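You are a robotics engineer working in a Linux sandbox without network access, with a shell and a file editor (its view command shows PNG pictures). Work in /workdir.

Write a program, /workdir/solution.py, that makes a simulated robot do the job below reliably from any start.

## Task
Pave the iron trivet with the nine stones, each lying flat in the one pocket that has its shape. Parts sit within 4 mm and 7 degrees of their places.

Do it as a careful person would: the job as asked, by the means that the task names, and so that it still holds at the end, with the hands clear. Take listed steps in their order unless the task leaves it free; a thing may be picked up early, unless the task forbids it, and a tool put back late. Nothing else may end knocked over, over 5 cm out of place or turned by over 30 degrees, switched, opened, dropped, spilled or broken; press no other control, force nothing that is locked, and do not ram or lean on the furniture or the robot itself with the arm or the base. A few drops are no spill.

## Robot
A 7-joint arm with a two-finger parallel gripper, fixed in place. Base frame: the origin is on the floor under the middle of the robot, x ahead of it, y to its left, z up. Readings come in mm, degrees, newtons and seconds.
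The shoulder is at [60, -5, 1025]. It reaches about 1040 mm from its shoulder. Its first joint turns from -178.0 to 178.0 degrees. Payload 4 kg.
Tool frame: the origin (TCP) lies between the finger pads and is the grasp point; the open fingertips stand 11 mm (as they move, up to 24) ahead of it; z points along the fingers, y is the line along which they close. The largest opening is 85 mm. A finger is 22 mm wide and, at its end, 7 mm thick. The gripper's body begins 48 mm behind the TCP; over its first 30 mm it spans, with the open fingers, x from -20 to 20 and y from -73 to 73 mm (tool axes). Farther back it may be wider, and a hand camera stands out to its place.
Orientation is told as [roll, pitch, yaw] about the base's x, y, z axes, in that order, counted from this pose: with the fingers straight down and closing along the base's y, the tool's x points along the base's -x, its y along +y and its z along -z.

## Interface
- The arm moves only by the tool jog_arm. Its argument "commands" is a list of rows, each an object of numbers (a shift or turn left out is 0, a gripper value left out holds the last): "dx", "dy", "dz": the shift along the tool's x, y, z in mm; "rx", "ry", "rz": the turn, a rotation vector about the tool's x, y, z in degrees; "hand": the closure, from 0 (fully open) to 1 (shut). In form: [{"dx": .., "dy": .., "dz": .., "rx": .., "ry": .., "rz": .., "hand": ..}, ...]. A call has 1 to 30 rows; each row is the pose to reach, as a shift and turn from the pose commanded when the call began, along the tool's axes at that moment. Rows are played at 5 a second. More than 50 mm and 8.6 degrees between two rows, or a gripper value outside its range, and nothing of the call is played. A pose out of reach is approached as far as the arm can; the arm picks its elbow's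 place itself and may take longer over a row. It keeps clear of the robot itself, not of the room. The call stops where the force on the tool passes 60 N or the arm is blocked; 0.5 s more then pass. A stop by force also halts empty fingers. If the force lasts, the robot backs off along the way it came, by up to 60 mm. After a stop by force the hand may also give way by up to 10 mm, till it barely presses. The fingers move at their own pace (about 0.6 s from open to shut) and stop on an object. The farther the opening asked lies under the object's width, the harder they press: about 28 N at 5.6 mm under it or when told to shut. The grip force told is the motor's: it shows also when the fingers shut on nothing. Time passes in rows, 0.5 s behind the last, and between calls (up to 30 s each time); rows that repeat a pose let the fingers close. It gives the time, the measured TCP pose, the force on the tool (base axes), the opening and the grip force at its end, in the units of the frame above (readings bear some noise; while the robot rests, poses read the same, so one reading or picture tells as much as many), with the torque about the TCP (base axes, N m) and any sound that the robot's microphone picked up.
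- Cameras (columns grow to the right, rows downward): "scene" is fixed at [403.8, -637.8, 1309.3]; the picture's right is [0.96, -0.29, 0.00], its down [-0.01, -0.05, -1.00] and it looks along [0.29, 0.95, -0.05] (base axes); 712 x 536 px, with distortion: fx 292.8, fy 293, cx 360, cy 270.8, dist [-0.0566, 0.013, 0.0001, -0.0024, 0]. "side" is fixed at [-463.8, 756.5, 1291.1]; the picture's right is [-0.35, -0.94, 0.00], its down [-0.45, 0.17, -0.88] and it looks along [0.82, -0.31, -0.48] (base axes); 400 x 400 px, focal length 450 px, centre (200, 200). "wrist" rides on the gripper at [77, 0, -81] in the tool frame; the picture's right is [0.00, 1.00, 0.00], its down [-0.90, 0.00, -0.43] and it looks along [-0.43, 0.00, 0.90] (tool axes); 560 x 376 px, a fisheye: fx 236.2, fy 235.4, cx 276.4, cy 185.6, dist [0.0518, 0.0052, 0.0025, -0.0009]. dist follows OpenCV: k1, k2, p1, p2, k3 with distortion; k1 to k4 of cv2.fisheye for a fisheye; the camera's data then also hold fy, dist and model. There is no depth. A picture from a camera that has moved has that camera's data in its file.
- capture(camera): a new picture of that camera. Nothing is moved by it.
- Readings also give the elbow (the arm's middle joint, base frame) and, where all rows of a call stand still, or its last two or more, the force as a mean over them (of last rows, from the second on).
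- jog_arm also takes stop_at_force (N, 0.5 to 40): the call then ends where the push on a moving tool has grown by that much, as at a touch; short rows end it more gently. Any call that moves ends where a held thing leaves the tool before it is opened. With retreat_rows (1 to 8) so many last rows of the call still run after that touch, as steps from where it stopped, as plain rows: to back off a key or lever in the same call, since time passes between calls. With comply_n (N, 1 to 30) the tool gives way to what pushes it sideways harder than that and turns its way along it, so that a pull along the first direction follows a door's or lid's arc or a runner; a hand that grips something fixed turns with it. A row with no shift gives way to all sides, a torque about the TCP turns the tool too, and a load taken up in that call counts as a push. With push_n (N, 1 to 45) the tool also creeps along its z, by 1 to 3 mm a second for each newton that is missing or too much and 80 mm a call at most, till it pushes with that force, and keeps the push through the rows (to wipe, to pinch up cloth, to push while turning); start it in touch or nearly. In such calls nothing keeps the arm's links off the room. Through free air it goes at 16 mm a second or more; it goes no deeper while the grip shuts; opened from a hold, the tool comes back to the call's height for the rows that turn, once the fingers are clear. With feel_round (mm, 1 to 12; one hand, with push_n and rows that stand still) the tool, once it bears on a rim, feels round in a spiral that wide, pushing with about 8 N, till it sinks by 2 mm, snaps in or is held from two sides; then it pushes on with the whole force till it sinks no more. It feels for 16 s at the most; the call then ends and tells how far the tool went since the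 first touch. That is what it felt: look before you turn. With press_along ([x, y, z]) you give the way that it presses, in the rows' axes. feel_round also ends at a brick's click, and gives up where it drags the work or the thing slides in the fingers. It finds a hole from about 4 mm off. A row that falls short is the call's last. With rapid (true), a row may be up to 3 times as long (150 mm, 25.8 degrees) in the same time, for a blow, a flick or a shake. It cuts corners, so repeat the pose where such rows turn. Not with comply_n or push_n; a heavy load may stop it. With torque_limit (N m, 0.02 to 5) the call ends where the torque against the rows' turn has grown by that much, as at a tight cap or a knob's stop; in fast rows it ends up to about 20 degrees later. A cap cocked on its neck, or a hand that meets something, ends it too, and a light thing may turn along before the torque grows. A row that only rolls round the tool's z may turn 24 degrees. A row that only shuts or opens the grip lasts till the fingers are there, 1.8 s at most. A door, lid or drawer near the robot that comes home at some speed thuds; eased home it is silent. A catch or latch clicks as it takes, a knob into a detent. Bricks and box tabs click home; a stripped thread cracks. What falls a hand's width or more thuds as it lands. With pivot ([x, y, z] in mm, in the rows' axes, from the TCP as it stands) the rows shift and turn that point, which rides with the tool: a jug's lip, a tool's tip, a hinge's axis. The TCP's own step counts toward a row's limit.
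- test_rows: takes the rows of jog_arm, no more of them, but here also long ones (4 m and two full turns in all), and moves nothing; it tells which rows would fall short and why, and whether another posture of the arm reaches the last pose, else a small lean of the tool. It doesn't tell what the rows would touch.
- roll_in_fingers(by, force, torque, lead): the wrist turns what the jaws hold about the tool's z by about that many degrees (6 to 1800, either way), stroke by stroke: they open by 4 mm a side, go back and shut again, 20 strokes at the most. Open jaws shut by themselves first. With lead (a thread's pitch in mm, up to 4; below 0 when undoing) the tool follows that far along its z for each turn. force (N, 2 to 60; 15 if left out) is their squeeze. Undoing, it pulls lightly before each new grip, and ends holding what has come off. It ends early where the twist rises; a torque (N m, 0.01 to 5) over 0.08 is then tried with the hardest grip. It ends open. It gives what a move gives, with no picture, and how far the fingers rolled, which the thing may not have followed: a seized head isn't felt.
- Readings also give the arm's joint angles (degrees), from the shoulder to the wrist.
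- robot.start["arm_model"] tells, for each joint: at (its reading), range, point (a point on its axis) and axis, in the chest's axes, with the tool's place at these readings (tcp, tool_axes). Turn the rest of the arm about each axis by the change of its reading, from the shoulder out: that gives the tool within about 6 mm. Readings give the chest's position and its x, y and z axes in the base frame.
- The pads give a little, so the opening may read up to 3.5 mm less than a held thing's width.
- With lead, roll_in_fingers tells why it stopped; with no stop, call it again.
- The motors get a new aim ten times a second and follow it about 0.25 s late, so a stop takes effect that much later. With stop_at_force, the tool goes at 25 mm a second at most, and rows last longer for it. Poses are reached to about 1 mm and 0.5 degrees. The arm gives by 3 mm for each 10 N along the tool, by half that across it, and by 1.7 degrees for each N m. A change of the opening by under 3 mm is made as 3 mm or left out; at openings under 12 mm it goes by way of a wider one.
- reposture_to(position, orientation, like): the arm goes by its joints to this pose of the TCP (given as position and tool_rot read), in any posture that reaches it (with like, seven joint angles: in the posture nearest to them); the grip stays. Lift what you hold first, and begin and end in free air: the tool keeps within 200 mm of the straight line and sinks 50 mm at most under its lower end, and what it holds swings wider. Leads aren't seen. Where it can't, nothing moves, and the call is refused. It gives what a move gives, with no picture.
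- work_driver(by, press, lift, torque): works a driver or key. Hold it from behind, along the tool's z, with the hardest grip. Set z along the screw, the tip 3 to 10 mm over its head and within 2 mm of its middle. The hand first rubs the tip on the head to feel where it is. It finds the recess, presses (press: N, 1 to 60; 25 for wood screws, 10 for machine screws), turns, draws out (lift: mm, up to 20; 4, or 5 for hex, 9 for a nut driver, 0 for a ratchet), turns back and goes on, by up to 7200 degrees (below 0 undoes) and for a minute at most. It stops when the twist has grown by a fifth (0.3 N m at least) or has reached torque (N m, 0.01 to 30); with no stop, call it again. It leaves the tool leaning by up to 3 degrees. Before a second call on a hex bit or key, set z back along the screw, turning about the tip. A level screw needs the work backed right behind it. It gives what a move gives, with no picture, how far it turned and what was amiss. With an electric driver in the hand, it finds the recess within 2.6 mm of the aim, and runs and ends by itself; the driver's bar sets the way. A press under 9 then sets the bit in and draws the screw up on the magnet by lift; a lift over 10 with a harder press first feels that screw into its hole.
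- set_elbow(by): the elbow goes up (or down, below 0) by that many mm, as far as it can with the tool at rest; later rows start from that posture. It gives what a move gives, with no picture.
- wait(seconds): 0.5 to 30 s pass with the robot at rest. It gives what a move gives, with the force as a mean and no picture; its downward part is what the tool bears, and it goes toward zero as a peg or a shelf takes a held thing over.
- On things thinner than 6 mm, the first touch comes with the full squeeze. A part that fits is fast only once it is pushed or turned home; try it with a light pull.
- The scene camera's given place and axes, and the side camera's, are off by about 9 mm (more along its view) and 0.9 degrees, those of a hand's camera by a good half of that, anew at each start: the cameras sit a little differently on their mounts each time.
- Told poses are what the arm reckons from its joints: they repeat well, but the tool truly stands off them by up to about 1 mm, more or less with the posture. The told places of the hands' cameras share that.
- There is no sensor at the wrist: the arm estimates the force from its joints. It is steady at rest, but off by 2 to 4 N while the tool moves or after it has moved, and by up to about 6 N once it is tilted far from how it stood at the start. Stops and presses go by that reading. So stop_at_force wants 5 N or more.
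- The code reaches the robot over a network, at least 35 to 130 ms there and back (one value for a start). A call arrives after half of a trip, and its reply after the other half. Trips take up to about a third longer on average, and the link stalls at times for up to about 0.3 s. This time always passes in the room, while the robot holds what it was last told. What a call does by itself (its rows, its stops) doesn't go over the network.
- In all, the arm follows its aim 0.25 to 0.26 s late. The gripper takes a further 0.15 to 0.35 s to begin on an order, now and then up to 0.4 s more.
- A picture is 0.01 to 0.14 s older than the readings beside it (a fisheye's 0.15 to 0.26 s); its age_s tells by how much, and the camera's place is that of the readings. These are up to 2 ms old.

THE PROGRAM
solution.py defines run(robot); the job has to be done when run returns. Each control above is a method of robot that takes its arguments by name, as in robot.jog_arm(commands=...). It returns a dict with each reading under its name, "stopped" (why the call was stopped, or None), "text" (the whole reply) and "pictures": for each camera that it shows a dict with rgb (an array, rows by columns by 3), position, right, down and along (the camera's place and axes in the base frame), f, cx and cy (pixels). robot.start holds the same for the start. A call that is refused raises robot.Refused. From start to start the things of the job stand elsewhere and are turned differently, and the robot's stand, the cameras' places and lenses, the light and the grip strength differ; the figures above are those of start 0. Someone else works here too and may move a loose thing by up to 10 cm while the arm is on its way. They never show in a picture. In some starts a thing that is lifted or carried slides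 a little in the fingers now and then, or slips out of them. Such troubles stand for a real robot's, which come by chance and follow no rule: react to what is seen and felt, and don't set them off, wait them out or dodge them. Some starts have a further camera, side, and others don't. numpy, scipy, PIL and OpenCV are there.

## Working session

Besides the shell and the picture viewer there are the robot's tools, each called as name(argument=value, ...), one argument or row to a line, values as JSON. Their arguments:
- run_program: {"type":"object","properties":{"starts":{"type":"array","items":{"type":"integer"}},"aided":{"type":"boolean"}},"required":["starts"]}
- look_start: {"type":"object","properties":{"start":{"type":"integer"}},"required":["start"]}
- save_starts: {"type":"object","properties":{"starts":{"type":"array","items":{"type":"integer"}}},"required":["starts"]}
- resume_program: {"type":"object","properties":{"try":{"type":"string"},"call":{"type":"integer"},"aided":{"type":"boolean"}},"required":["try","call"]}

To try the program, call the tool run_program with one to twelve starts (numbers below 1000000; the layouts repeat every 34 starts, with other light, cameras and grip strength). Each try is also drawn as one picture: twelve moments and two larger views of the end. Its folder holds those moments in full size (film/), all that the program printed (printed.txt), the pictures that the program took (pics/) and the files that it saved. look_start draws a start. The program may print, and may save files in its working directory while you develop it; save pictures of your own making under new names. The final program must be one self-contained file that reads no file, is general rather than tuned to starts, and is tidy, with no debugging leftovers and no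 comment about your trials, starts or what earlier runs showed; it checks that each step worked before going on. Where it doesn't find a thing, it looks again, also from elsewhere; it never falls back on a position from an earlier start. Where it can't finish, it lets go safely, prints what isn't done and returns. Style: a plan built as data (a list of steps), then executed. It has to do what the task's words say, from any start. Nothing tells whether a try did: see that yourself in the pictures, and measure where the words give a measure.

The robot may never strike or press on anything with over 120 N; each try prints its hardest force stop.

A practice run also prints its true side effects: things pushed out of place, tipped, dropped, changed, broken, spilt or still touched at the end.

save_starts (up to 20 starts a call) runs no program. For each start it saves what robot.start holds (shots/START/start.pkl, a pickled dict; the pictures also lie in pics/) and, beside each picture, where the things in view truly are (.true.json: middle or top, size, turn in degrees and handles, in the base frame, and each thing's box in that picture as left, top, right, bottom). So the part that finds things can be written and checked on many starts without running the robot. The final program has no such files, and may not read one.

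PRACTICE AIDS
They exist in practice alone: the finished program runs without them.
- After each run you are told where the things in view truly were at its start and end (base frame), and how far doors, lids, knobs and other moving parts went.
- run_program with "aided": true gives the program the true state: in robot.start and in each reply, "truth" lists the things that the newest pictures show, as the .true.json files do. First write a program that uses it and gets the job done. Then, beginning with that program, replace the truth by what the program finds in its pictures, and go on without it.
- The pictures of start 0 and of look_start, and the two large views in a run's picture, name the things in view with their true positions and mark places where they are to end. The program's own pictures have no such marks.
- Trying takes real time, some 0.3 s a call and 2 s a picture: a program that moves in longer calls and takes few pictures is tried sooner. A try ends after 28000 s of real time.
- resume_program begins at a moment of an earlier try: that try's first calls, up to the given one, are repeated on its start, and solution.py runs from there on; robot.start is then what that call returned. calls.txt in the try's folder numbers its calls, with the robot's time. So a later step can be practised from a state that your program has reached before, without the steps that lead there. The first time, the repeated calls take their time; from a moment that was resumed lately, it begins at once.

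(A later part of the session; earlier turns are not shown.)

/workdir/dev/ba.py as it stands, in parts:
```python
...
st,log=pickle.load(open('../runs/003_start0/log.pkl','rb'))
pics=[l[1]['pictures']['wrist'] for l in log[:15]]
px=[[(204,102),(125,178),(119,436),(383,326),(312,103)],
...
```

```bash
cd /workdir/dev; cat > p1_parts.py <<'E'
"""Pave the iron trivet: find the nine stones with the hand camera and seat each in its pocket.

Lengths are in mm, angles in degrees, and poses are 4 x 4 matrices in the base frame.
"""
from collections import namedtuple

import cv2
import numpy as np
from scipy import fft
from scipy.spatial.transform import Rotation

# ---------------------------------------------------------------------------- the parts

# The trivet's drawing, seen from above, about the middle of its top face.
TRIVET_OUTLINE = [(99, -77.7), (99, 77.7), (77.7, 99), (-77.7, 99),
                  (-99, 77.7), (-99, -77.7), (-77.7, -99), (77.7, -99)]
POCKETS = {
    "grey corner": [(-72.6, 87.2), (-87.2, 72.6), (-87.2, 22.0), (-36.6, 43.7), (-51.3, 87.2)],
    "brown shield": [(-38.9, 87.2), (-24.6, 43.9), (-10.3, 31.3), (16.8, 32.7), (19.8, 35.4), (11.6, 87.2)],
    "beige corner": [(23.2, 87.2), (30.4, 39.4), (87.2, 39.8), (87.2, 72.6), (72.6, 87.2)],
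    "brown wedge": [(-87.2, 9.3), (-87.2, -2.8), (-49.0, -18.9), (-19.9, 24.5), (-30.5, 33.9)],
    "beige centre": [(-9.0, 19.8), (-39.6, -26.1), (-32.7, -36.3), (14.6, -41.0), (20.2, -32.8), (14.2, 20.9)],
    "grey block": [(27.5, 27.7), (25.0, 25.3), (31.0, -27.7), (87.2, -17.2), (87.2, 28.2)],
    "beige long": [(-87.2, -15.5), (-87.2, -72.6), (-72.6, -87.2), (-58.1, -87.2), (-42.6, -42.6), (-50.5, -30.8)],
    "grey trapezium": [(-32.0, -48.1), (-45.4, -87.2), (24.7, -87.2), (13.3, -52.5)],
    "brown corner": [(29.6, -39.7), (23.8, -48.2), (37.0, -87.2), (72.6, -87.2), (87.2, -72.6), (87.2, -29.0)],
}
TRIVET_HEIGHT = 18.0
POCKET_DEPTH = 10.0
STONE_HEIGHT = 20.0
PLAY = 1.2              # between a stone and each wall of its pocket
TRAY_FLOOR = 5.0        # over the table
TRAY_RIM = 12.0

# ---------------------------------------------------------------------------- geometry


def pose_of(position=(0, 0, 0), turn=(0, 0, 0)):
    """The pose with this position and rotation vector."""
    pose = np.eye(4)
    pose[:3, :3] = cv2.Rodrigues(np.radians(np.asarray(turn, float)))[0]
    pose[:3, 3] = position
    return pose


def inverse(pose):
    return np.linalg.inv(pose)


def apply(pose, points):
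    return np.asarray(points, float) @ pose[:3, :3].T + pose[:3, 3]


def turn_of(pose):
    return Rotation.from_matrix(pose[:3, :3]).as_rotvec(degrees=True)


def raised(pose, by):
    return pose_of((0, 0, by)) @ pose


def bearing(vector):
    return np.degrees(np.arctan2(vector[1], vector[0]))


def wrap(angle):
    return (angle + 180) % 360 - 180


def unit(vectors):
    return vectors / np.maximum(np.linalg.norm(vectors, axis=-1, keepdims=True), 1e-9)


def tilt_of(pose):
    return np.degrees(np.arccos(np.clip(pose[2, 2], -1, 1)))


def levelled(pose):
    """The same pose without its tilt."""
    return pose_of(pose[:3, 3], (0, 0, bearing(pose[:3, 0])))


def outward_normals(polygon):
    along = unit(np.roll(polygon, -1, 0) - polygon)
    return np.column_stack([along[:, 1], -along[:, 0]])


def inset(polygon, by):
    normals = outward_normals(polygon)
    offsets = (normals * polygon).sum(1) - by
    return np.array([np.linalg.solve(normals[[i - 1, i]], offsets[[i - 1, i]]) for i in range(len(polygon))])


def centroid(polygon):
    following = np.roll(polygon, -1, 0)
    weights = polygon[:, 0] * following[:, 1] - polygon[:, 1] * following[:, 0]
    return weights @ (polygon + following) / (3 * weights.sum())


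def outline_samples(polygon, spacing, margin=1.2):
    """Points along a polygon's sides with each side's direction and outward normal, all in 3D."""
    rows = []
    for start, end, normal in zip(polygon, np.roll(polygon, -1, 0), outward_normals(polygon)):
        length = np.linalg.norm(end - start)
        if length > 2 * margin + 1:
            along = (end - start) / length
            for s in np.linspace(margin, length - margin, max(2, int(length / spacing))):
                rows.append([(*(start + s * along), 0), (*along, 0), (*normal, 0)])
    return np.array(rows).transpose(1, 0, 2)


class Prism:
    """An upright convex prism whose top face lies at z = 0."""

    def __init__(self, polygon, height):
        self.polygon = np.array(polygon, float)
        self.height = height
        self.normals = outward_normals(self.polygon)
        self.offsets = (self.normals * self.polygon).sum(1)
        self.top = np.column_stack([self.polygon, np.zeros(len(self.polygon))])
        self.bottom = self.top - (0, 0, height)
        self.skin = np.vstack([np.linspace(corners, np.roll(corners, -1, 0), 5).reshape(-1, 3)
                               for corners in (self.top, self.bottom)])

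    def distance(self, pose, points):
        """How far the points are outside the prism at least; below zero inside it."""
        local = apply(inverse(pose), points)
        sides = (local[..., :2] @ self.normals.T - self.offsets).max(-1)
        return np.maximum(sides, np.maximum(local[..., 2], -self.height - local[..., 2]))


# Sample points on a part's edges. "wall" is the normal of the upright face at the edge and "across" leads to that
# face's other edge. "kind" tells how the edge shows: see Picture.edges.
Wire = namedtuple("Wire", "points along wall across kind")
TOP, FOOT, RIM, BORDER = range(4)


def wire_of(*runs):
    return Wire(*(np.concatenate(column) for column in zip(*runs)))


def edge_run(polygon, spacing, kind, z, across):
    points, along, normal = outline_samples(np.array(polygon, float), spacing)
    count = len(points)
    return (points + (0, 0, z), along, -normal if kind == RIM else normal,
            np.tile((0, 0, across), (count, 1)), np.full(count, kind))


class Stone(Prism):
    """A stone, in a frame at the middle of its top face that has the trivet's axes once it is seated."""

    def __init__(self, name):
        self.name = name
        self.pocket = np.array(POCKETS[name], float)
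        outline = inset(self.pocket, PLAY)
        middle = centroid(outline)
        super().__init__(outline - middle, STONE_HEIGHT)
        self.seat = pose_of((*middle, STONE_HEIGHT - POCKET_DEPTH))
        self.wire = wire_of(edge_run(self.polygon, 1.5, TOP, 0, -STONE_HEIGHT),
                            edge_run(self.polygon, 3.0, FOOT, -STONE_HEIGHT, STONE_HEIGHT))


STONES = [Stone(name) for name in POCKETS]
TRIVET = Prism(TRIVET_OUTLINE, TRIVET_HEIGHT)


def trivet_wire(filled=()):
    """The trivet's border and the rims of its empty pockets."""
    return wire_of(edge_run(TRIVET_OUTLINE, 2.5, BORDER, 0, -TRIVET_HEIGHT),
                   *(edge_run(stone.pocket, 2.5, RIM, 0, -POCKET_DEPTH) for stone in STONES if stone not in filled))


# ---------------------------------------------------------------------------- the hand

FULL_OPENING = 85.0
FINGER_HALF_WIDTH = 11.0
FINGER_THICKNESS = 7.0
CAMERA_ON_TOOL = np.array([77.0, 0.0, -81.0])
TOOL_DOWN = np.diag([-1.0, 1.0, -1.0, 1.0])


def tip_length(opening):
    """How far the fingertips stand ahead of the TCP; they swing on 57 mm links."""
    return np.sqrt(57.15 ** 2 - (opening / 2 - 4.9) ** 2) - 32.6


def box_points(x, y, z, counts=(4, 2, 4)):
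    grid = np.meshgrid(*(np.linspace(*span, count) for span, count in zip((x, y, z), counts)))
    return np.stack(grid, -1).reshape(-1, 3)


def hand_shapes(opening):
    """Convex clouds of points, in the tool frame, that cover the fingers, their links and the palm."""
    half, tip = opening / 2, tip_length(opening)
    finger = box_points((-FINGER_HALF_WIDTH, FINGER_HALF_WIDTH), (half - 0.5, half + FINGER_THICKNESS + 1),
                        (tip - 40, tip))
    knuckle = np.vstack([box_points((-14, 14), (half + 5, half + 14), (tip - 36, tip - 22)),
                         box_points((-20, 20), (half + 1, half + 31), (tip - 56, tip - 38))])
    links = np.vstack([box_points((-20, 20), (half + 1, half + 31), (tip - 50, tip - 42)),
                       box_points((-20, 20), (5, 60), (-85, -75))])
    palm = box_points((-32, 32), (-45, 45), (-85, -58), (3, 5, 2))
    return [shape * (1, side, 1) for shape in (finger, knuckle, links) for side in (1, -1)] + [palm]


def told_pose(reading):
    pose = np.eye(4)
    pose[:3, :3] = Rotation.from_euler("xyz", reading["tool_rot"], degrees=True).as_matrix()
    pose = pose @ TOOL_DOWN
    pose[:3, 3] = reading["position"]
    return pose


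E
cat > p2_vision.py <<'E'
# ---------------------------------------------------------------------------- seeing

Edges = namedtuple("Edges", "points pixels normals weights offsets")
Fit = namedtuple("Fit", "pose score seen")


class Picture:
    """A picture of the hand's fisheye camera. "mount" corrects the camera's told pose."""

    def __init__(self, data, reading, mount):
        self.data = data
        self.tool = told_pose(reading)
        self.told = np.eye(4)
        self.told[:3, :3] = Rotation.from_matrix(
            np.column_stack([data["right"], data["down"], data["along"]])).as_matrix()
        self.told[:3, 3] = data["position"]
        self.opening = reading["opening"]
        self.image = cv2.GaussianBlur(data["rgb"].astype(np.float32), (0, 0), 0.6)
        lit = (self.image.max(2) > 12).astype(np.uint8)
        self.in_lens = np.zeros_like(lit)
        cv2.fillConvexPoly(self.in_lens, cv2.convexHull(cv2.findNonZero(cv2.erode(lit, np.ones((3, 3))))), 1)
        self.in_lens = cv2.erode(self.in_lens, np.ones((7, 7)), borderValue=0)
        self.set_mount(mount)

    def set_mount(self, mount):
        self.camera = self.told @ mount
        self.clear = self.without([apply(self.tool, shape) for shape in hand_shapes(self.opening)], self.in_lens)

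    def project(self, points, camera=None):
        camera = self.camera if camera is None else camera
        local = (points - camera[:3, 3]) @ camera[:3, :3]
        radius = np.maximum(np.hypot(local[..., 0], local[..., 1]), 1e-9)
        angle = np.minimum(np.arctan2(radius, local[..., 2]), 1.5)
        scale = angle * np.polyval([*self.data["dist"][::-1], 1], angle ** 2) / radius
        return np.stack([self.data["f"] * scale * local[..., 0] + self.data["cx"],
                         self.data["fy"] * scale * local[..., 1] + self.data["cy"]], -1)

    def without(self, clouds, mask=None):
        """The mask of usable pixels, less what these convex clouds of points cover."""
        covered = np.zeros_like(self.in_lens)
        for cloud in clouds:
            cv2.fillConvexPoly(covered, cv2.convexHull(np.round(self.project(cloud)).astype(np.int32)), 1)
        return (self.clear if mask is None else mask) * (1 - cv2.dilate(covered, np.ones((7, 7))))

    @staticmethod
    def sample(image, pixels, interpolation=cv2.INTER_LINEAR):
        return cv2.remap(image, pixels.astype(np.float32), None, interpolation)

    def usable(self, points, mask):
        return self.sample(mask, self.project(points)[None], cv2.INTER_NEAREST)[0] > 0

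    def edges(self, wire, pose, reach, mask, camera=None):
        """Searches up to "reach" pixels to both sides of each visible wire point for the edge in the picture.

        A stone's TOP edges always show and its FOOT edges under the walls that face the camera. The trivet's BORDER
        counts where its wall is hidden. A pocket's RIM and the BORDER are darker on their inner side.
        """
        camera = self.camera if camera is None else camera
        eye = apply(inverse(pose), camera[:3, 3])
        facing = ((eye - wire.points) * wire.wall).sum(1) > 0
        pixels, ahead, other, outside = self.project(
            apply(pose, [wire.points, wire.points + 0.2 * wire.along, wire.points + wire.across,
                         wire.points + 0.2 * np.cross(wire.along, (0, 0, 1))]), camera)
        along = unit(ahead - pixels)
        normals = along[:, ::-1] * (1, -1)
        normals *= np.sign(((outside - pixels) * normals).sum(1, keepdims=True))
        thin_wall = facing & (np.abs(((other - pixels) * normals).sum(1)) < 3)
        keep = self.sample(mask, pixels[None], cv2.INTER_NEAREST)[0] > 0
        keep &= np.choose(wire.kind, [True, facing & ~thin_wall, ~thin_wall, ~facing])
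        if keep.sum() < 8:
            return None
        pixels, along, normals, kind = pixels[keep], along[keep], normals[keep], wire.kind[keep]

        steps = np.arange(-reach - 1.5, reach + 1.6, 0.5)
        line = pixels[:, None] + normals[:, None] * steps[:, None]
        profile = sum(self.sample(self.image, line + shift * along[:, None]) for shift in (-1.2, 0, 1.2)) / 3
        change = profile[:, 3:] - profile[:, :-3]
        steps = (steps[3:] + steps[:-3]) / 2
        strength = np.where(kind[:, None] >= RIM, np.maximum(change.mean(2), 0) * 2,
                            np.sqrt((change ** 2).mean(2)))
        inner = strength[:, 1:-1]
        peaks = (inner >= strength[:, :-2]) & (inner > strength[:, 2:])
        merit = peaks * inner / (inner + 12) * np.exp(-0.5 * (steps[1:-1] / reach) ** 2)
        best, rows = merit.argmax(1) + 1, np.arange(len(pixels))
        before, peak, after = (strength[rows, best + i] for i in (-1, 0, 1))
        offsets = steps[best] + 0.25 * np.clip((after - before) / np.maximum(2 * peak - before - after, 1e-6), -1, 1)
        weights = peaks.any(1) * peak ** 2 / (peak ** 2 + 4.0 ** 2)
        weights *= np.where(thin_wall[keep], 0.8, 1)
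        return Edges(wire.points[keep], pixels + normals * offsets[:, None], normals, weights, offsets)

    def misses(self, edges, pose, camera=None):
        """How many pixels each measured edge lies off its wire point."""
        return ((self.project(apply(pose, edges.points), camera) - edges.pixels) * edges.normals).sum(1)

    def top_view(self, plane, half, step, mask):
        """The edges in a square of a plane as seen from above: complex numbers with twice the edge's direction."""
        ticks = np.arange(-half, half + step / 2, step / 2)
        grid = np.stack([*np.meshgrid(ticks, ticks), np.zeros((len(ticks),) * 2)], -1)
        pixels = self.project(apply(plane, grid))
        flat = cv2.GaussianBlur(self.sample(self.image, pixels), (0, 0), 1.0)
        dx, dy = (cv2.Sobel(flat, cv2.CV_32F, *order) / 4 for order in ((1, 0), (0, 1)))
        field = ((dx + 1j * dy) ** 2).mean(2)
        field *= cv2.erode(self.sample(mask, pixels, cv2.INTER_NEAREST), np.ones((3, 3))) / (np.abs(field) + 5.0 ** 2)
        blurred = [cv2.GaussianBlur(part.astype(np.float32), (0, 0), 1.2)[::2, ::2] for part in (field.real, field.imag)]
        return blurred[0] + 1j * blurred[1]


def robust_step(misses_at, weights, start, spread, tolerance):
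    """Improves the parameters, which are expected at zero within "spread", by reweighted least squares."""
    base = misses_at(start)
    slopes = np.column_stack([(misses_at(start + 0.01 * axis) - base) / 0.01 for axis in np.eye(len(start))])
    stiffness = np.diag((tolerance / np.asarray(spread, float)) ** 2)
    change = np.zeros(len(start))
    for _ in range(5):
        trust = weights / (1 + ((base + slopes @ change) / tolerance) ** 2) ** 1.5
        weighted = slopes.T * trust
        change = -np.linalg.solve(weighted @ slopes + stiffness, weighted @ base + stiffness @ start)
    return start + change


def agreement(edges):
    """The share of the visible wire that lies on an edge in the picture."""
    return float(np.mean(edges.weights * np.exp(-0.5 * (edges.offsets / 0.9) ** 2)))


# How far a fitted pose may stray from its guess: shifts along and turns about the part's own axes.
FLAT = (10, 10, 0.01, 0.01, 0.01, 10)
FLAT_ANY_HEIGHT = (10, 10, 10, 0.01, 0.01, 10)
FREE = (10, 10, 10, 10, 10, 10)


def fit_wire(views, wire, guess, spread, reaches=(6, 4, 3, 2, 2)):
    """Fits a part's pose to its edges in one or more (picture, mask) views."""
    def moved(change):
        return guess @ pose_of(change[:3], change[3:])

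    def measure(change, reach):
        found = [(picture, picture.edges(wire, moved(change), reach, mask)) for picture, mask in views]
        return [(picture, edges) for picture, edges in found if edges is not None]

    change = np.zeros(6)
    for reach in reaches:
        found = measure(change, reach)
        if not found:
            return Fit(guess, 0.0, 0.0)
        change = robust_step(lambda c: np.concatenate([picture.misses(edges, moved(c)) for picture, edges in found]),
                             np.concatenate([edges.weights for _, edges in found]), change, spread, reach / 3)
    found = measure(change, 2)
    counts = [len(edges.points) for _, edges in found]
    if not found:
        return Fit(guess, 0.0, 0.0)
    return Fit(moved(change), np.average([agreement(edges) for _, edges in found], weights=counts),
               max(counts) / np.count_nonzero(wire.kind != FOOT))


def match_outlines(picture, wire_list, plane, half, step, turn_step, count, mask):
    """For each wire, the "count" poses in a square of the plane at which its top edges match the picture best."""
    field = picture.top_view(plane, half, step, mask)
    size = len(field)
    margin = int(max(np.abs(wire.points).max() for wire in wire_list) / step)
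    shape = (fft.next_fast_len(size + margin),) * 2
    spectrum = fft.fft2(field.astype(np.complex64), shape)
    results = []
    for wire in wire_list:
        on_top = wire.kind != FOOT
        points = (wire.points[on_top] @ (1, 1j, 0)) / step
        directions = (wire.wall[on_top] @ (1, 1j, 0)) ** 2 / len(points)
        peaks = []
        for angle in np.arange(0, 360, turn_step):
            turn = np.exp(1j * np.radians(angle))
            template = np.zeros(shape, np.complex64)
            cells = tuple(np.round(part).astype(int) for part in ((points * turn).imag, (points * turn).real))
            np.add.at(template, cells, directions * turn ** 2)
            scores = fft.ifft2(spectrum * np.conj(fft.fft2(template))).real[:size, :size].copy()
            for _ in range(2):
                _, value, _, (column, row) = cv2.minMaxLoc(scores)
                peaks.append((value, column * step - half, row * step - half, angle))
                cv2.circle(scores, (column, row), int(20 / step), 0, -1)
        chosen = []
        for peak in sorted(peaks, reverse=True):
            if len(chosen) < count and all(np.hypot(peak[1] - x, peak[2] - y) > 5 or abs(wrap(peak[3] - angle)) > 15
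                                           for _, x, y, angle in chosen):
                chosen.append(peak)
        results.append([plane @ pose_of((x, y, 0), (0, 0, angle)) for _, x, y, angle in chosen])
    return results


def calibrate(pictures, trivet, mount, wire):
    """Fits the camera's mount and the trivet's pose together to pictures taken from several sides."""
    def unpack(change):
        return mount @ pose_of(change[:3], change[3:6]), trivet @ pose_of(change[6:9], (0, 0, change[9]))

    def misses_at(change):
        new_mount, pose = unpack(change)
        return np.concatenate([picture.misses(edges, pose, picture.told @ new_mount) for picture, edges in found])

    change = np.zeros(10)
    for reach in (8, 6, 4, 3, 2, 2, 2):
        new_mount, pose = unpack(change)
        found = [(picture, picture.edges(wire, pose, reach, picture.clear, picture.told @ new_mount))
                 for picture in pictures]
        if any(edges is None for _, edges in found):
            return mount, trivet, 0.0
        change = robust_step(misses_at, np.concatenate([edges.weights for _, edges in found]), change,
                             (8, 8, 8, 1, 1, 1, 20, 20, 20, 5), reach / 3)
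    return (*unpack(change), min(agreement(edges) for _, edges in found))


E
cat > t1.py <<'E'
exec(open('p1_parts.py').read()+open('p2_vision.py').read())
import pickle,time
def draw(pic,items=(),mask=None,z=2):
    im=pic.data['rgb'][:,:,::-1].copy()
    if mask is not None: im[mask==0]=im[mask==0]*.6+(0,0,90)
    im=cv2.resize(im,None,fx=z,fy=z,interpolation=cv2.INTER_CUBIC)
    for wire,pose in items:
        e=pic.edges(wire,pose,2,pic.clear if mask is None else mask)
        if e is None: continue
        for p,o,w in zip(pic.project(apply(pose,e.points)),e.offsets,e.weights):
            cv2.circle(im,tuple(np.round((p+.5)*z-.5).astype(int)),1,(0,200,0) if abs(o)<1 and w>.5 else (255,0,255),-1)
    return im
def show(p): return np.round(np.r_[p[:3,3],bearing(p[:3,0]),tilt_of(p)],2)
if __name__=='__main__':
    st,log=pickle.load(open('../runs/004_start12/log.pkl','rb'))
    P=[Picture(r['pictures']['wrist'],L,np.eye(4)) for _,r,L in log]
    W=trivet_wire(); t=time.time()
    c=match_outlines(P[0],[W],pose_of((450,330,778)),420,3,4,6,P[0].clear)[0]; print(time.time()-t)
    fs=[fit_wire([(P[0],P[0].clear)],W,g,FLAT_ANY_HEIGHT) for g in c]; print(time.time()-t)
    for f in fs: print(show(f.pose),f.score,f.seen)
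    f=max(fs,key=lambda f:f.score)
    for p in P[1:6]:
        g=fit_wire([(p,p.clear)],W,f.pose,FLAT_ANY_HEIGHT,(10,8,6,4,3,2,2)); print(show(g.pose),g.score,g.seen)
    m,T,s=calibrate(P[:6],f.pose,np.eye(4),W); print(m[:3,3],turn_of(m),show(T),s)
    for p in P: p.set_mount(m)
    for p in P[:6]+P[17:19]:
        g=fit_wire([(p,p.clear)],W,T,FLAT_ANY_HEIGHT); print(show(g.pose),g.score,g.seen)
    for i,cen in ((0,(450,330)),(6,(700,80)),(7,(260,520))):
        t=time.time(); half=420 if i==0 else 200
        cs=match_outlines(P[i],[s.wire for s in STONES],pose_of((*cen,785)),half,2,6,5,P[i].clear); print(time.time()-t)
        for s,c in zip(STONES,cs):
            fs=[fit_wire([(P[i],P[i].clear)],s.wire,g,FLAT_ANY_HEIGHT,(4,3,2,2)) for g in c]
            f=max(fs,key=lambda f:f.score); print(s.name,show(f.pose),np.round([f.score for f in fs],2),round(f.seen,2))
        print(time.time()-t)
    cv2.imwrite('/tmp/v/a.jpg',np.vstack([np.hstack([draw(P[i],[(W,T)],P[i].clear,1.5) for i in r]) for r in ((17,19),(22,27))]))
E
python3 t1.py
```

```text
0.20239639282226562
0.29241347312927246
[468.17 328.94 777.55 -37.01   0.  ] 0.9347773399877153 0.596579476861167
[ 468.04  328.99  777.74 -127.08    0.  ] 0.5859297111399587 0.5462776659959758
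[468.02 329.   777.8   52.93   0.  ] 0.6077167432481052 0.5482897384305835
[468.17 328.94 777.55 -37.01   0.  ] 0.9347716190365857 0.596579476861167
[468.04 329.   777.77 142.97   0.  ] 0.5694467930406392 0.5764587525150905
[ 461.89  328.54  776.66 -131.32    0.  ] 0.36256944929888113 0.5653923541247485
[468.68 328.07 777.73 -36.96   0.  ] 0.9631425620881964 0.7796780684104627
[464.14 325.3  778.09 -37.04   0.  ] 0.4401702323466389 0.6509054325955734
[470.93 322.41 778.42 -36.86   0.  ] 0.3747722242077977 0.6609657947686117
[ 4.6789e+02  3.2769e+02  7.7627e+02 -3.6860e+01  1.0000e-02] 0.9000421138462145 0.7183098591549296
[467.41 327.46 778.42 -37.05   0.  ] 0.43893125963175383 0.7072434607645876
[-1.32131971 -1.0462259   2.46538488] [-0.12621684  0.34961816 -0.10878312] [468.44 327.95 774.6  -36.79   0.  ] 0.08735707696412617
[468.28 327.97 774.85 -36.79   0.  ] 0.9356570588973173 0.596579476861167
[468.53 327.88 775.03 -36.76   0.  ] 0.970570115422312 0.7796780684104627
[464.32 324.82 775.33 -36.87   0.  ] 0.44072953431834744 0.6408450704225352
[470.78 322.84 775.68 -36.7    0.  ] 0.3650106353939344 0.6740442655935613
[ 4.6871e+02  3.2835e+02  7.7375e+02 -3.6720e+01  1.0000e-02] 0.9338626633648356 0.7203219315895373
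[468.03 327.46 775.96 -36.84   0.  ] 0.42424055110358033 0.7344064386317908
[468.25 326.9  775.84 -36.79   0.  ] 0.9621664839078029 0.6730382293762576
[468.23 326.82 775.86 -36.79   0.  ] 0.9639189435255107 0.6589537223340041
1.5429227352142334
grey corner [618.75  94.96 777.23 177.05   0.  ] [0.9  0.79 0.73 0.71 0.77] 1.14
brown shield [690.77 163.92 783.57  52.68   0.  ] [0.65 0.89 0.6  0.64 0.63] 1.12
beige corner [774.75  70.36 777.33 111.84   0.  ] [0.92 0.73 0.75 0.67 0.81] 1.24
brown wedge [157.41 547.95 778.24   4.89   0.  ] [0.92 0.53 0.51 0.54 0.77] 1.14
beige centre [222.48 624.52 781.48   5.24   0.  ] [0.91 0.53 0.57 0.59 0.49] 1.14
grey block [699.96   2.39 775.36 -79.23   0.  ] [0.65 0.86 0.72 0.7  0.67] 1.12
beige long [363.06 511.08 780.83   7.84   0.  ] [0.9  0.61 0.54 0.63 0.62] 1.03
grey trapezium [301.61 431.59 784.84 106.42   0.  ] [0.87 0.64 0.62 0.67 0.46] 1.0
brown corner [258.52 529.14 777.54 113.77   0.  ] [0.92 0.67 0.7  0.7  0.64] 1.12
1.7725706100463867
0.34847474098205566
grey corner [619.03 102.86 775.75 176.77   0.  ] [0.94 0.61 0.56 0.54 0.6 ] 1.13
brown shield [695.59 169.56 778.93  51.97   0.  ] [0.87 0.51 0.49 0.48 0.52] 1.16
beige corner [776.37  78.14 777.33 111.6    0.  ] [0.88 0.62 0.59 0.7  0.7 ] 1.0
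brown wedge [798.01 221.03 787.62  77.56   0.  ] [0.56 0.46 0.47 0.56 0.51] 1.2
beige centre [ 696.44   16.32  782.48 -164.33    0.  ] [0.58 0.61 0.45 0.46 0.38] 1.0
grey block [699.96  10.97 776.18 -78.91   0.  ] [0.9  0.62 0.57 0.55 0.55] 1.0
beige long [696.64 167.84 786.35  79.37   0.  ] [0.51 0.66 0.56 0.55 0.51] 1.15
grey trapezium [623.81  99.99 778.31  87.25   0.  ] [0.52 0.56 0.58 0.49 0.51] 1.18
brown corner [700.06  11.88 782.88 -88.86   0.  ] [0.62 0.55 0.51 0.5  0.52] 1.0
0.5695617198944092
0.34811925888061523
grey corner [420.83 427.87 805.85 -36.6    0.  ] [0.71 0.56 0.63 0.58 0.58] 1.18
brown shield [292.92 428.29 785.7  177.62   0.  ] [0.61 0.54 0.62 0.57 0.47] 1.07
beige corner [426.78 429.58 799.6   68.8    0.  ] [0.47 0.63 0.59 0.51 0.55] 1.16
brown wedge [157.55 540.4  779.44   4.97   0.  ] [0.96 0.68 0.57 0.52 0.46] 1.14
beige centre [221.25 618.53 780.73   5.6    0.  ] [0.94 0.61 0.57 0.48 0.42] 1.14
grey block [259.4  521.1  778.98 124.44   0.  ] [0.66 0.64 0.52 0.5  0.52] 1.0
beige long [362.17 505.05 779.86   7.37   0.  ] [0.97 0.67 0.54 0.45 0.58] 1.15
grey trapezium [298.82 426.87 780.4  106.22   0.  ] [0.99 0.62 0.51 0.63 0.54] 1.09
brown corner [258.79 521.21 779.36 113.8    0.  ] [0.99 0.65 0.5  0.55 0.53] 1.0
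0.5740454196929932
```

View /tmp/v/a.jpg

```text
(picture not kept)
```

```bash
cd /workdir/dev; python3 - <<'E'
s=open('p2_vision.py').read()
i=s.index('def calibrate(')
s=s[:i]+'''def calibrate(sightings, wire):
    """Fits the camera's mount and the trivet's pose together to (picture, pose seen in it) from several sides.

    Returns them with the worst miss, in pixels, of any picture.
    """
    found = [(picture, picture.edges(wire, pose, 2, picture.clear)) for picture, pose in sightings]
    weights = np.concatenate([edges.weights for _, edges in found])

    def unpack(change):
        return pose_of(change[:3], change[3:6]), sightings[0][1] @ pose_of(change[6:9], (0, 0, change[9]))

    def misses_at(change):
        mount, pose = unpack(change)
        return [picture.misses(edges, pose, picture.told @ mount) for picture, edges in found]

    change = np.zeros(10)
    for tolerance in (20, 5, 1, 0.6, 0.6):
        change = robust_step(lambda c: np.concatenate(misses_at(c)), weights, change,
                             (8, 8, 8, 1, 1, 1, 20, 20, 20, 5), tolerance)
    return (*unpack(change), max(np.percentile(np.abs(misses), 70) for misses in misses_at(change)))


'''
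open('p2_vision.py','w').write(s)
s=open('t1.py').read()
s=s[:s.index("if __name__")]
open('t1.py','w').write(s)
E
cat > t2.py <<'E'
from t1 import *
W=trivet_wire()
def find(p,c):
    fs=[fit_wire([(p,p.clear)],W,g,FLAT_ANY_HEIGHT) for g in match_outlines(p,[W],pose_of((*c,778)),200,3,4,4,p.clear)[0]]
    return max(fs,key=lambda f:f.score)
st,log=pickle.load(open('../runs/004_start12/log.pkl','rb'))
P=[Picture(r['pictures']['wrist'],L,np.eye(4)) for _,r,L in log]
S=[(p,find(p,(470,330)).pose) for p in P[:6]]
for sub in ([0,1,2,3,4,5],[1,2,3,4,5],[2,3,4],[0,2,3],[0,2,3,4],[2,3,5]):
    m,T,s=calibrate([S[i] for i in sub],W); print(sub,np.round(m[:3,3],2),np.round(turn_of(m),2),show(T),round(s,2))
m,T,s=calibrate(S,W)
for p in P: p.set_mount(m)
for p in P[:6]+P[17:19]:
    g=fit_wire([(p,p.clear)],W,T,FLAT_ANY_HEIGHT); print(show(g.pose),round(g.score,2),round(g.seen,2))
items={}
for i in range(8,17):
    p=P[i]; pl=pose_of((*p.camera[:2,3],785))
    cs=match_outlines(p,[s.wire for s in STONES],pl,50,1.5,5,3,p.clear)
    fs=[(fit_wire([(p,p.clear)],s.wire,g,FLAT_ANY_HEIGHT,(4,3,2,2)),s) for s,c in zip(STONES,cs) for g in c]
    fs.sort(key=lambda f:-f[0].score); f,s=fs[0]
    g=fit_wire([(p,p.clear)],s.wire,f.pose,FREE,(2,2,2))
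    o=[x for x in fs if x[1] is not s][0]
    print(s.name,show(f.pose),round(f.score,2),'free',show(g.pose),round(g.score,2),'other',round(o[0].score,2)); items[i]=(s,f.pose)
ims=[]
for i,(s,pose) in items.items():
    im=draw(P[i],[(s.wire,pose)],None,4); u=(P[i].project(pose[:3,3])*4).astype(int); ims.append(im[u[1]-240:u[1]+240,u[0]-240:u[0]+240])
cv2.imwrite('/tmp/v/a.jpg',np.vstack([np.hstack(ims[i:i+3]) for i in (0,3,6)]))
cv2.imwrite('/tmp/v/b.jpg',np.vstack([np.hstack([draw(P[i],[],P[i].clear,1.5)[300:] for i in r]) for r in ((17,19),(22,27))]))
E
python3 t2.py
```

```text
[0, 1, 2, 3, 4, 5] [ 4.02 -5.36 -0.24] [-0.26  0.76 -0.65] [475.67 325.22 776.6  -36.14   0.  ] 0.32
[1, 2, 3, 4, 5] [ 4.4  -5.32 -0.2 ] [-0.24  0.68 -0.76] [475.68 325.2  776.58 -36.05   0.  ] 0.32
[2, 3, 4] [ 4.83 -5.27 -0.4 ] [-0.23  0.58 -0.83] [ 4.7561e+02  3.2513e+02  7.7675e+02 -3.6000e+01  1.0000e-02] 0.28
[0, 2, 3] [ 4.28 -5.66  1.28] [-0.21 -0.05  1.38] [475.64 325.15 774.84 -38.32   0.  ] 0.23
[0, 2, 3, 4] [ 4.06 -5.44 -0.5 ] [-0.29  0.74 -0.64] [475.58 325.17 776.77 -36.15   0.  ] 0.31
[2, 3, 5] [ 4.18 -4.84  0.07] [-0.07  0.7  -0.66] [ 4.7564e+02  3.2512e+02  7.7632e+02 -3.6160e+01  1.0000e-02] 0.29
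[475.7  325.47 776.19 -36.11   0.  ] 0.94 0.56
[475.85 325.42 776.5  -36.13   0.  ] 0.97 0.78
[ 4.7574e+02  3.2507e+02  7.7632e+02 -3.6150e+01  1.0000e-02] 0.96 0.67
[475.51 325.17 776.45 -36.14   0.  ] 0.97 0.69
[ 4.7546e+02  3.2509e+02  7.7689e+02 -3.6150e+01  1.0000e-02] 0.94 0.73
[475.74 325.2  776.87 -36.18   0.  ] 0.94 0.77
[475.49 325.11 776.5  -36.16   0.  ] 0.96 0.68
[475.47 325.04 776.51 -36.16   0.  ] 0.96 0.67
brown wedge [165.7  540.83 783.     5.27   0.  ] 0.98 free [165.66 540.77 783.04   5.27   1.44] 0.98 other 0.55
beige centre [227.91 619.06 783.45   6.3    0.  ] 0.99 free [2.2789e+02 6.1906e+02 7.8346e+02 6.3000e+00 3.3000e-01] 0.99 other 0.56
brown corner [266.11 522.39 782.26 114.33   0.  ] 0.97 free [266.07 522.21 782.32 114.16   2.51] 0.97 other 0.59
grey trapezium [306.73 428.74 783.7  106.67   0.  ] 0.99 free [306.69 428.77 783.72 106.67   1.27] 0.99 other 0.6
beige long [369.   506.97 783.05   8.01   0.  ] 0.99 free [369.06 506.89 783.03   7.97   1.46] 0.99 other 0.57
brown shield [700.73 162.18 783.74  53.01   0.  ] 0.78 free [700.97 162.04 783.68  52.94   3.76] 0.78 other 0.52
grey corner [625.2   95.59 780.23 177.37   0.  ] 0.9 free [624.98  95.22 780.75 177.11   5.22] 0.91 other 0.55
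beige corner [779.71  72.65 780.73 112.45   0.  ] 0.96 free [779.64  72.84 780.86 112.55   2.28] 0.97 other 0.59
grey block [705.2    6.5  780.05 -78.27   0.  ] 0.91 free [705.19   6.73 780.17 -78.19   2.98] 0.91 other 0.62
```

View /tmp/v/a.jpg

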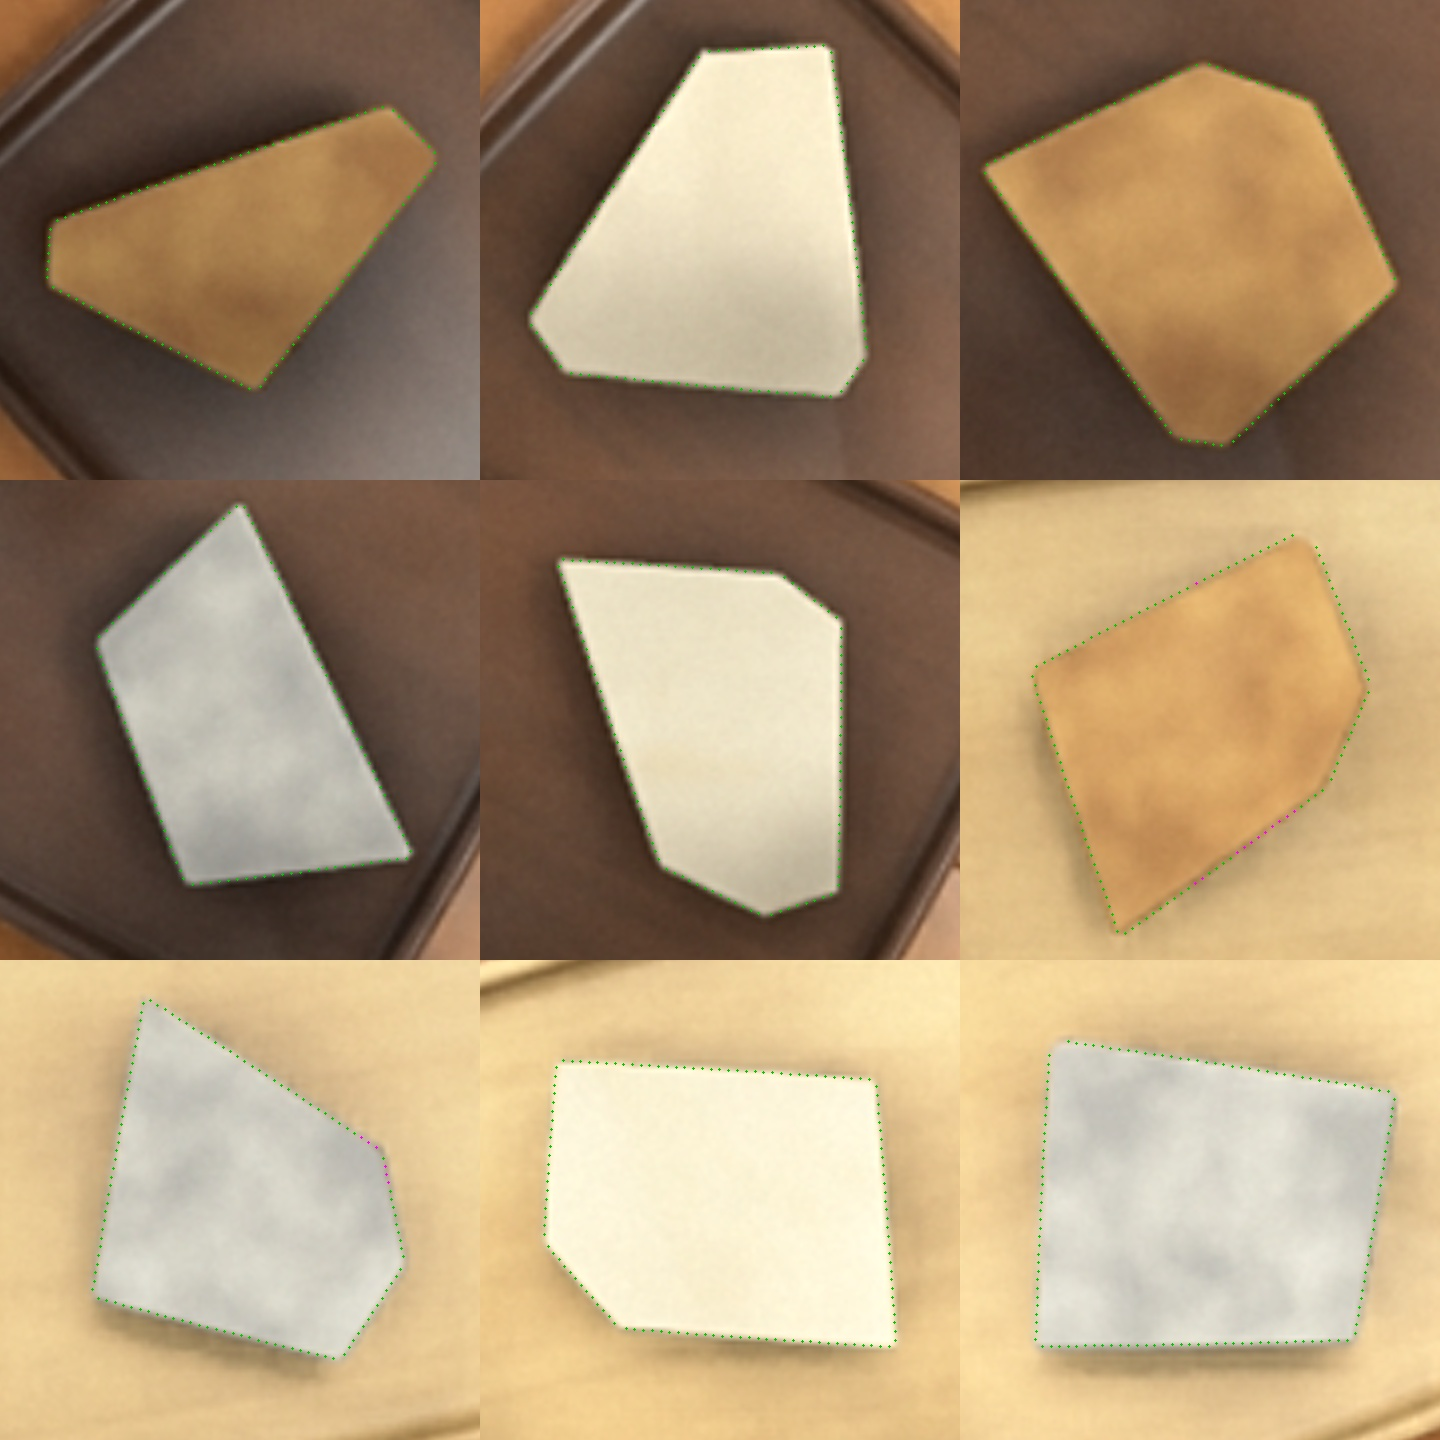

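View /tmp/v/b.jpg

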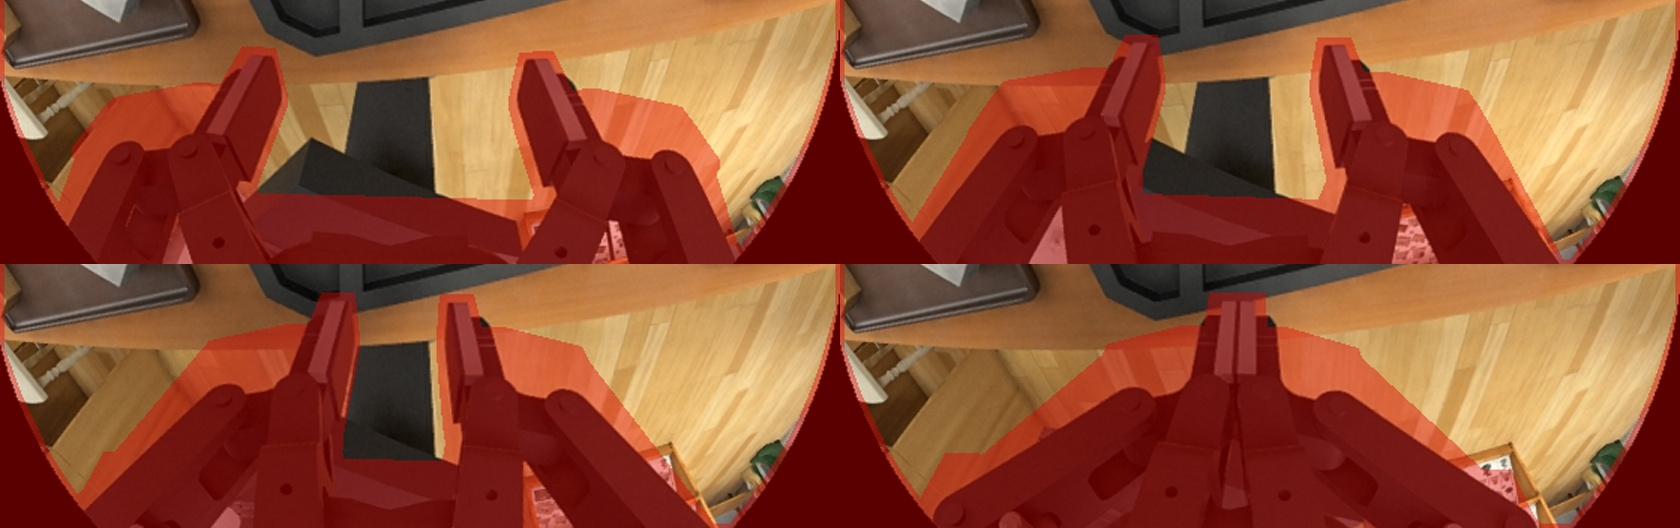

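```bash
cd /workdir/dev; cat > t3.py <<'E'
from t1 import *
np.set_printoptions(suppress=True,linewidth=200)
st,log=pickle.load(open('../runs/004_start12/log.pkl','rb'))
m=pose_of([4.02,-5.36,-0.24],[-0.26,0.76,-0.65])
N={s.name:s for s in STONES}
for i,name,p0 in ((16,'grey block',(705.2,6.5,-78.27)),(15,'beige corner',(779.71,72.65,112.45)),(13,'brown shield',(700.73,162.18,53.0)),(11,'grey trapezium',(306.73,428.74,106.67))):
    p=Picture(log[i][1]['pictures']['wrist'],log[i][2],m); s=N[name]
    pose=pose_of((p0[0],p0[1],783.6),(0,0,p0[2]))
    k=s.wire.kind==TOP; u=p.project(apply(pose,s.wire.points[k])); n=unit(p.project(apply(pose,s.wire.points[k]+.1*s.wire.wall[k]))-u)
    st_=np.arange(-4,4.1,.5)
    prof=p.sample(p.data['rgb'].astype(np.float32),u[:,None]+n[:,None]*st_[:,None],cv2.INTER_CUBIC).mean(0)
    print(name); print(st_); print(np.round(prof.T).astype(int)); print(np.round(prof@[.3,.59,.11]).astype(int))
im=log[16][1]['pictures']['wrist']['rgb'][130:240,220:340,::-1]
cv2.imwrite('/tmp/v/a.jpg',np.hstack([cv2.resize(x,None,fx=5,fy=5,interpolation=cv2.INTER_NEAREST) for x in (im,cv2.cvtColor(cv2.cvtColor(im,cv2.COLOR_BGR2GRAY),cv2.COLOR_GRAY2BGR))]))
E
python3 t3.py
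```

```text
grey block
[-4.  -3.5 -3.  -2.5 -2.  -1.5 -1.  -0.5  0.   0.5  1.   1.5  2.   2.5  3.   3.5  4. ]
[[215 216 217 218 219 217 211 204 201 201 203 206 209 211 212 213 213]
 [212 213 213 214 214 209 200 189 182 178 178 179 181 182 182 183 183]
 [201 201 201 202 199 192 179 163 150 141 136 134 134 134 134 134 135]]
[212 212 213 214 214 210 201 191 184 181 181 182 184 185 186 186 187]
beige corner
[-4.  -3.5 -3.  -2.5 -2.  -1.5 -1.  -0.5  0.   0.5  1.   1.5  2.   2.5  3.   3.5  4. ]
[[253 253 254 255 255 251 240 224 211 205 206 209 212 213 214 216 217]
 [246 246 247 248 247 240 224 205 188 179 177 179 180 182 183 183 185]
 [218 219 219 220 217 208 189 166 145 133 129 128 129 130 130 131 132]]
[245 245 246 247 246 240 225 206 190 182 180 182 184 185 186 187 189]
brown shield
[-4.  -3.5 -3.  -2.5 -2.  -1.5 -1.  -0.5  0.   0.5  1.   1.5  2.   2.5  3.   3.5  4. ]
[[214 214 214 213 210 205 199 196 196 196 196 196 197 197 198 199 201]
 [164 164 164 164 161 158 155 155 158 161 163 165 166 167 168 169 170]
 [101 102 102 102 101 100  99 101 106 111 114 117 118 119 120 121 122]]
[172 172 172 172 169 166 162 162 163 166 167 169 170 171 172 173 174]
grey trapezium
[-4.  -3.5 -3.  -2.5 -2.  -1.5 -1.  -0.5  0.   0.5  1.   1.5  2.   2.5  3.   3.5  4. ]
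[[180 181 182 184 186 187 180 159 126  93  70  63  65  69  71  72  73]
 [178 178 179 181 184 184 176 153 118  82  58  49  50  52  55  56  56]
 [169 169 170 172 174 175 166 144 109  73  49  40  40  43  45  46  46]]
[178 178 179 181 183 184 176 154 119  84  60  52  53  56  58  59  60]
```

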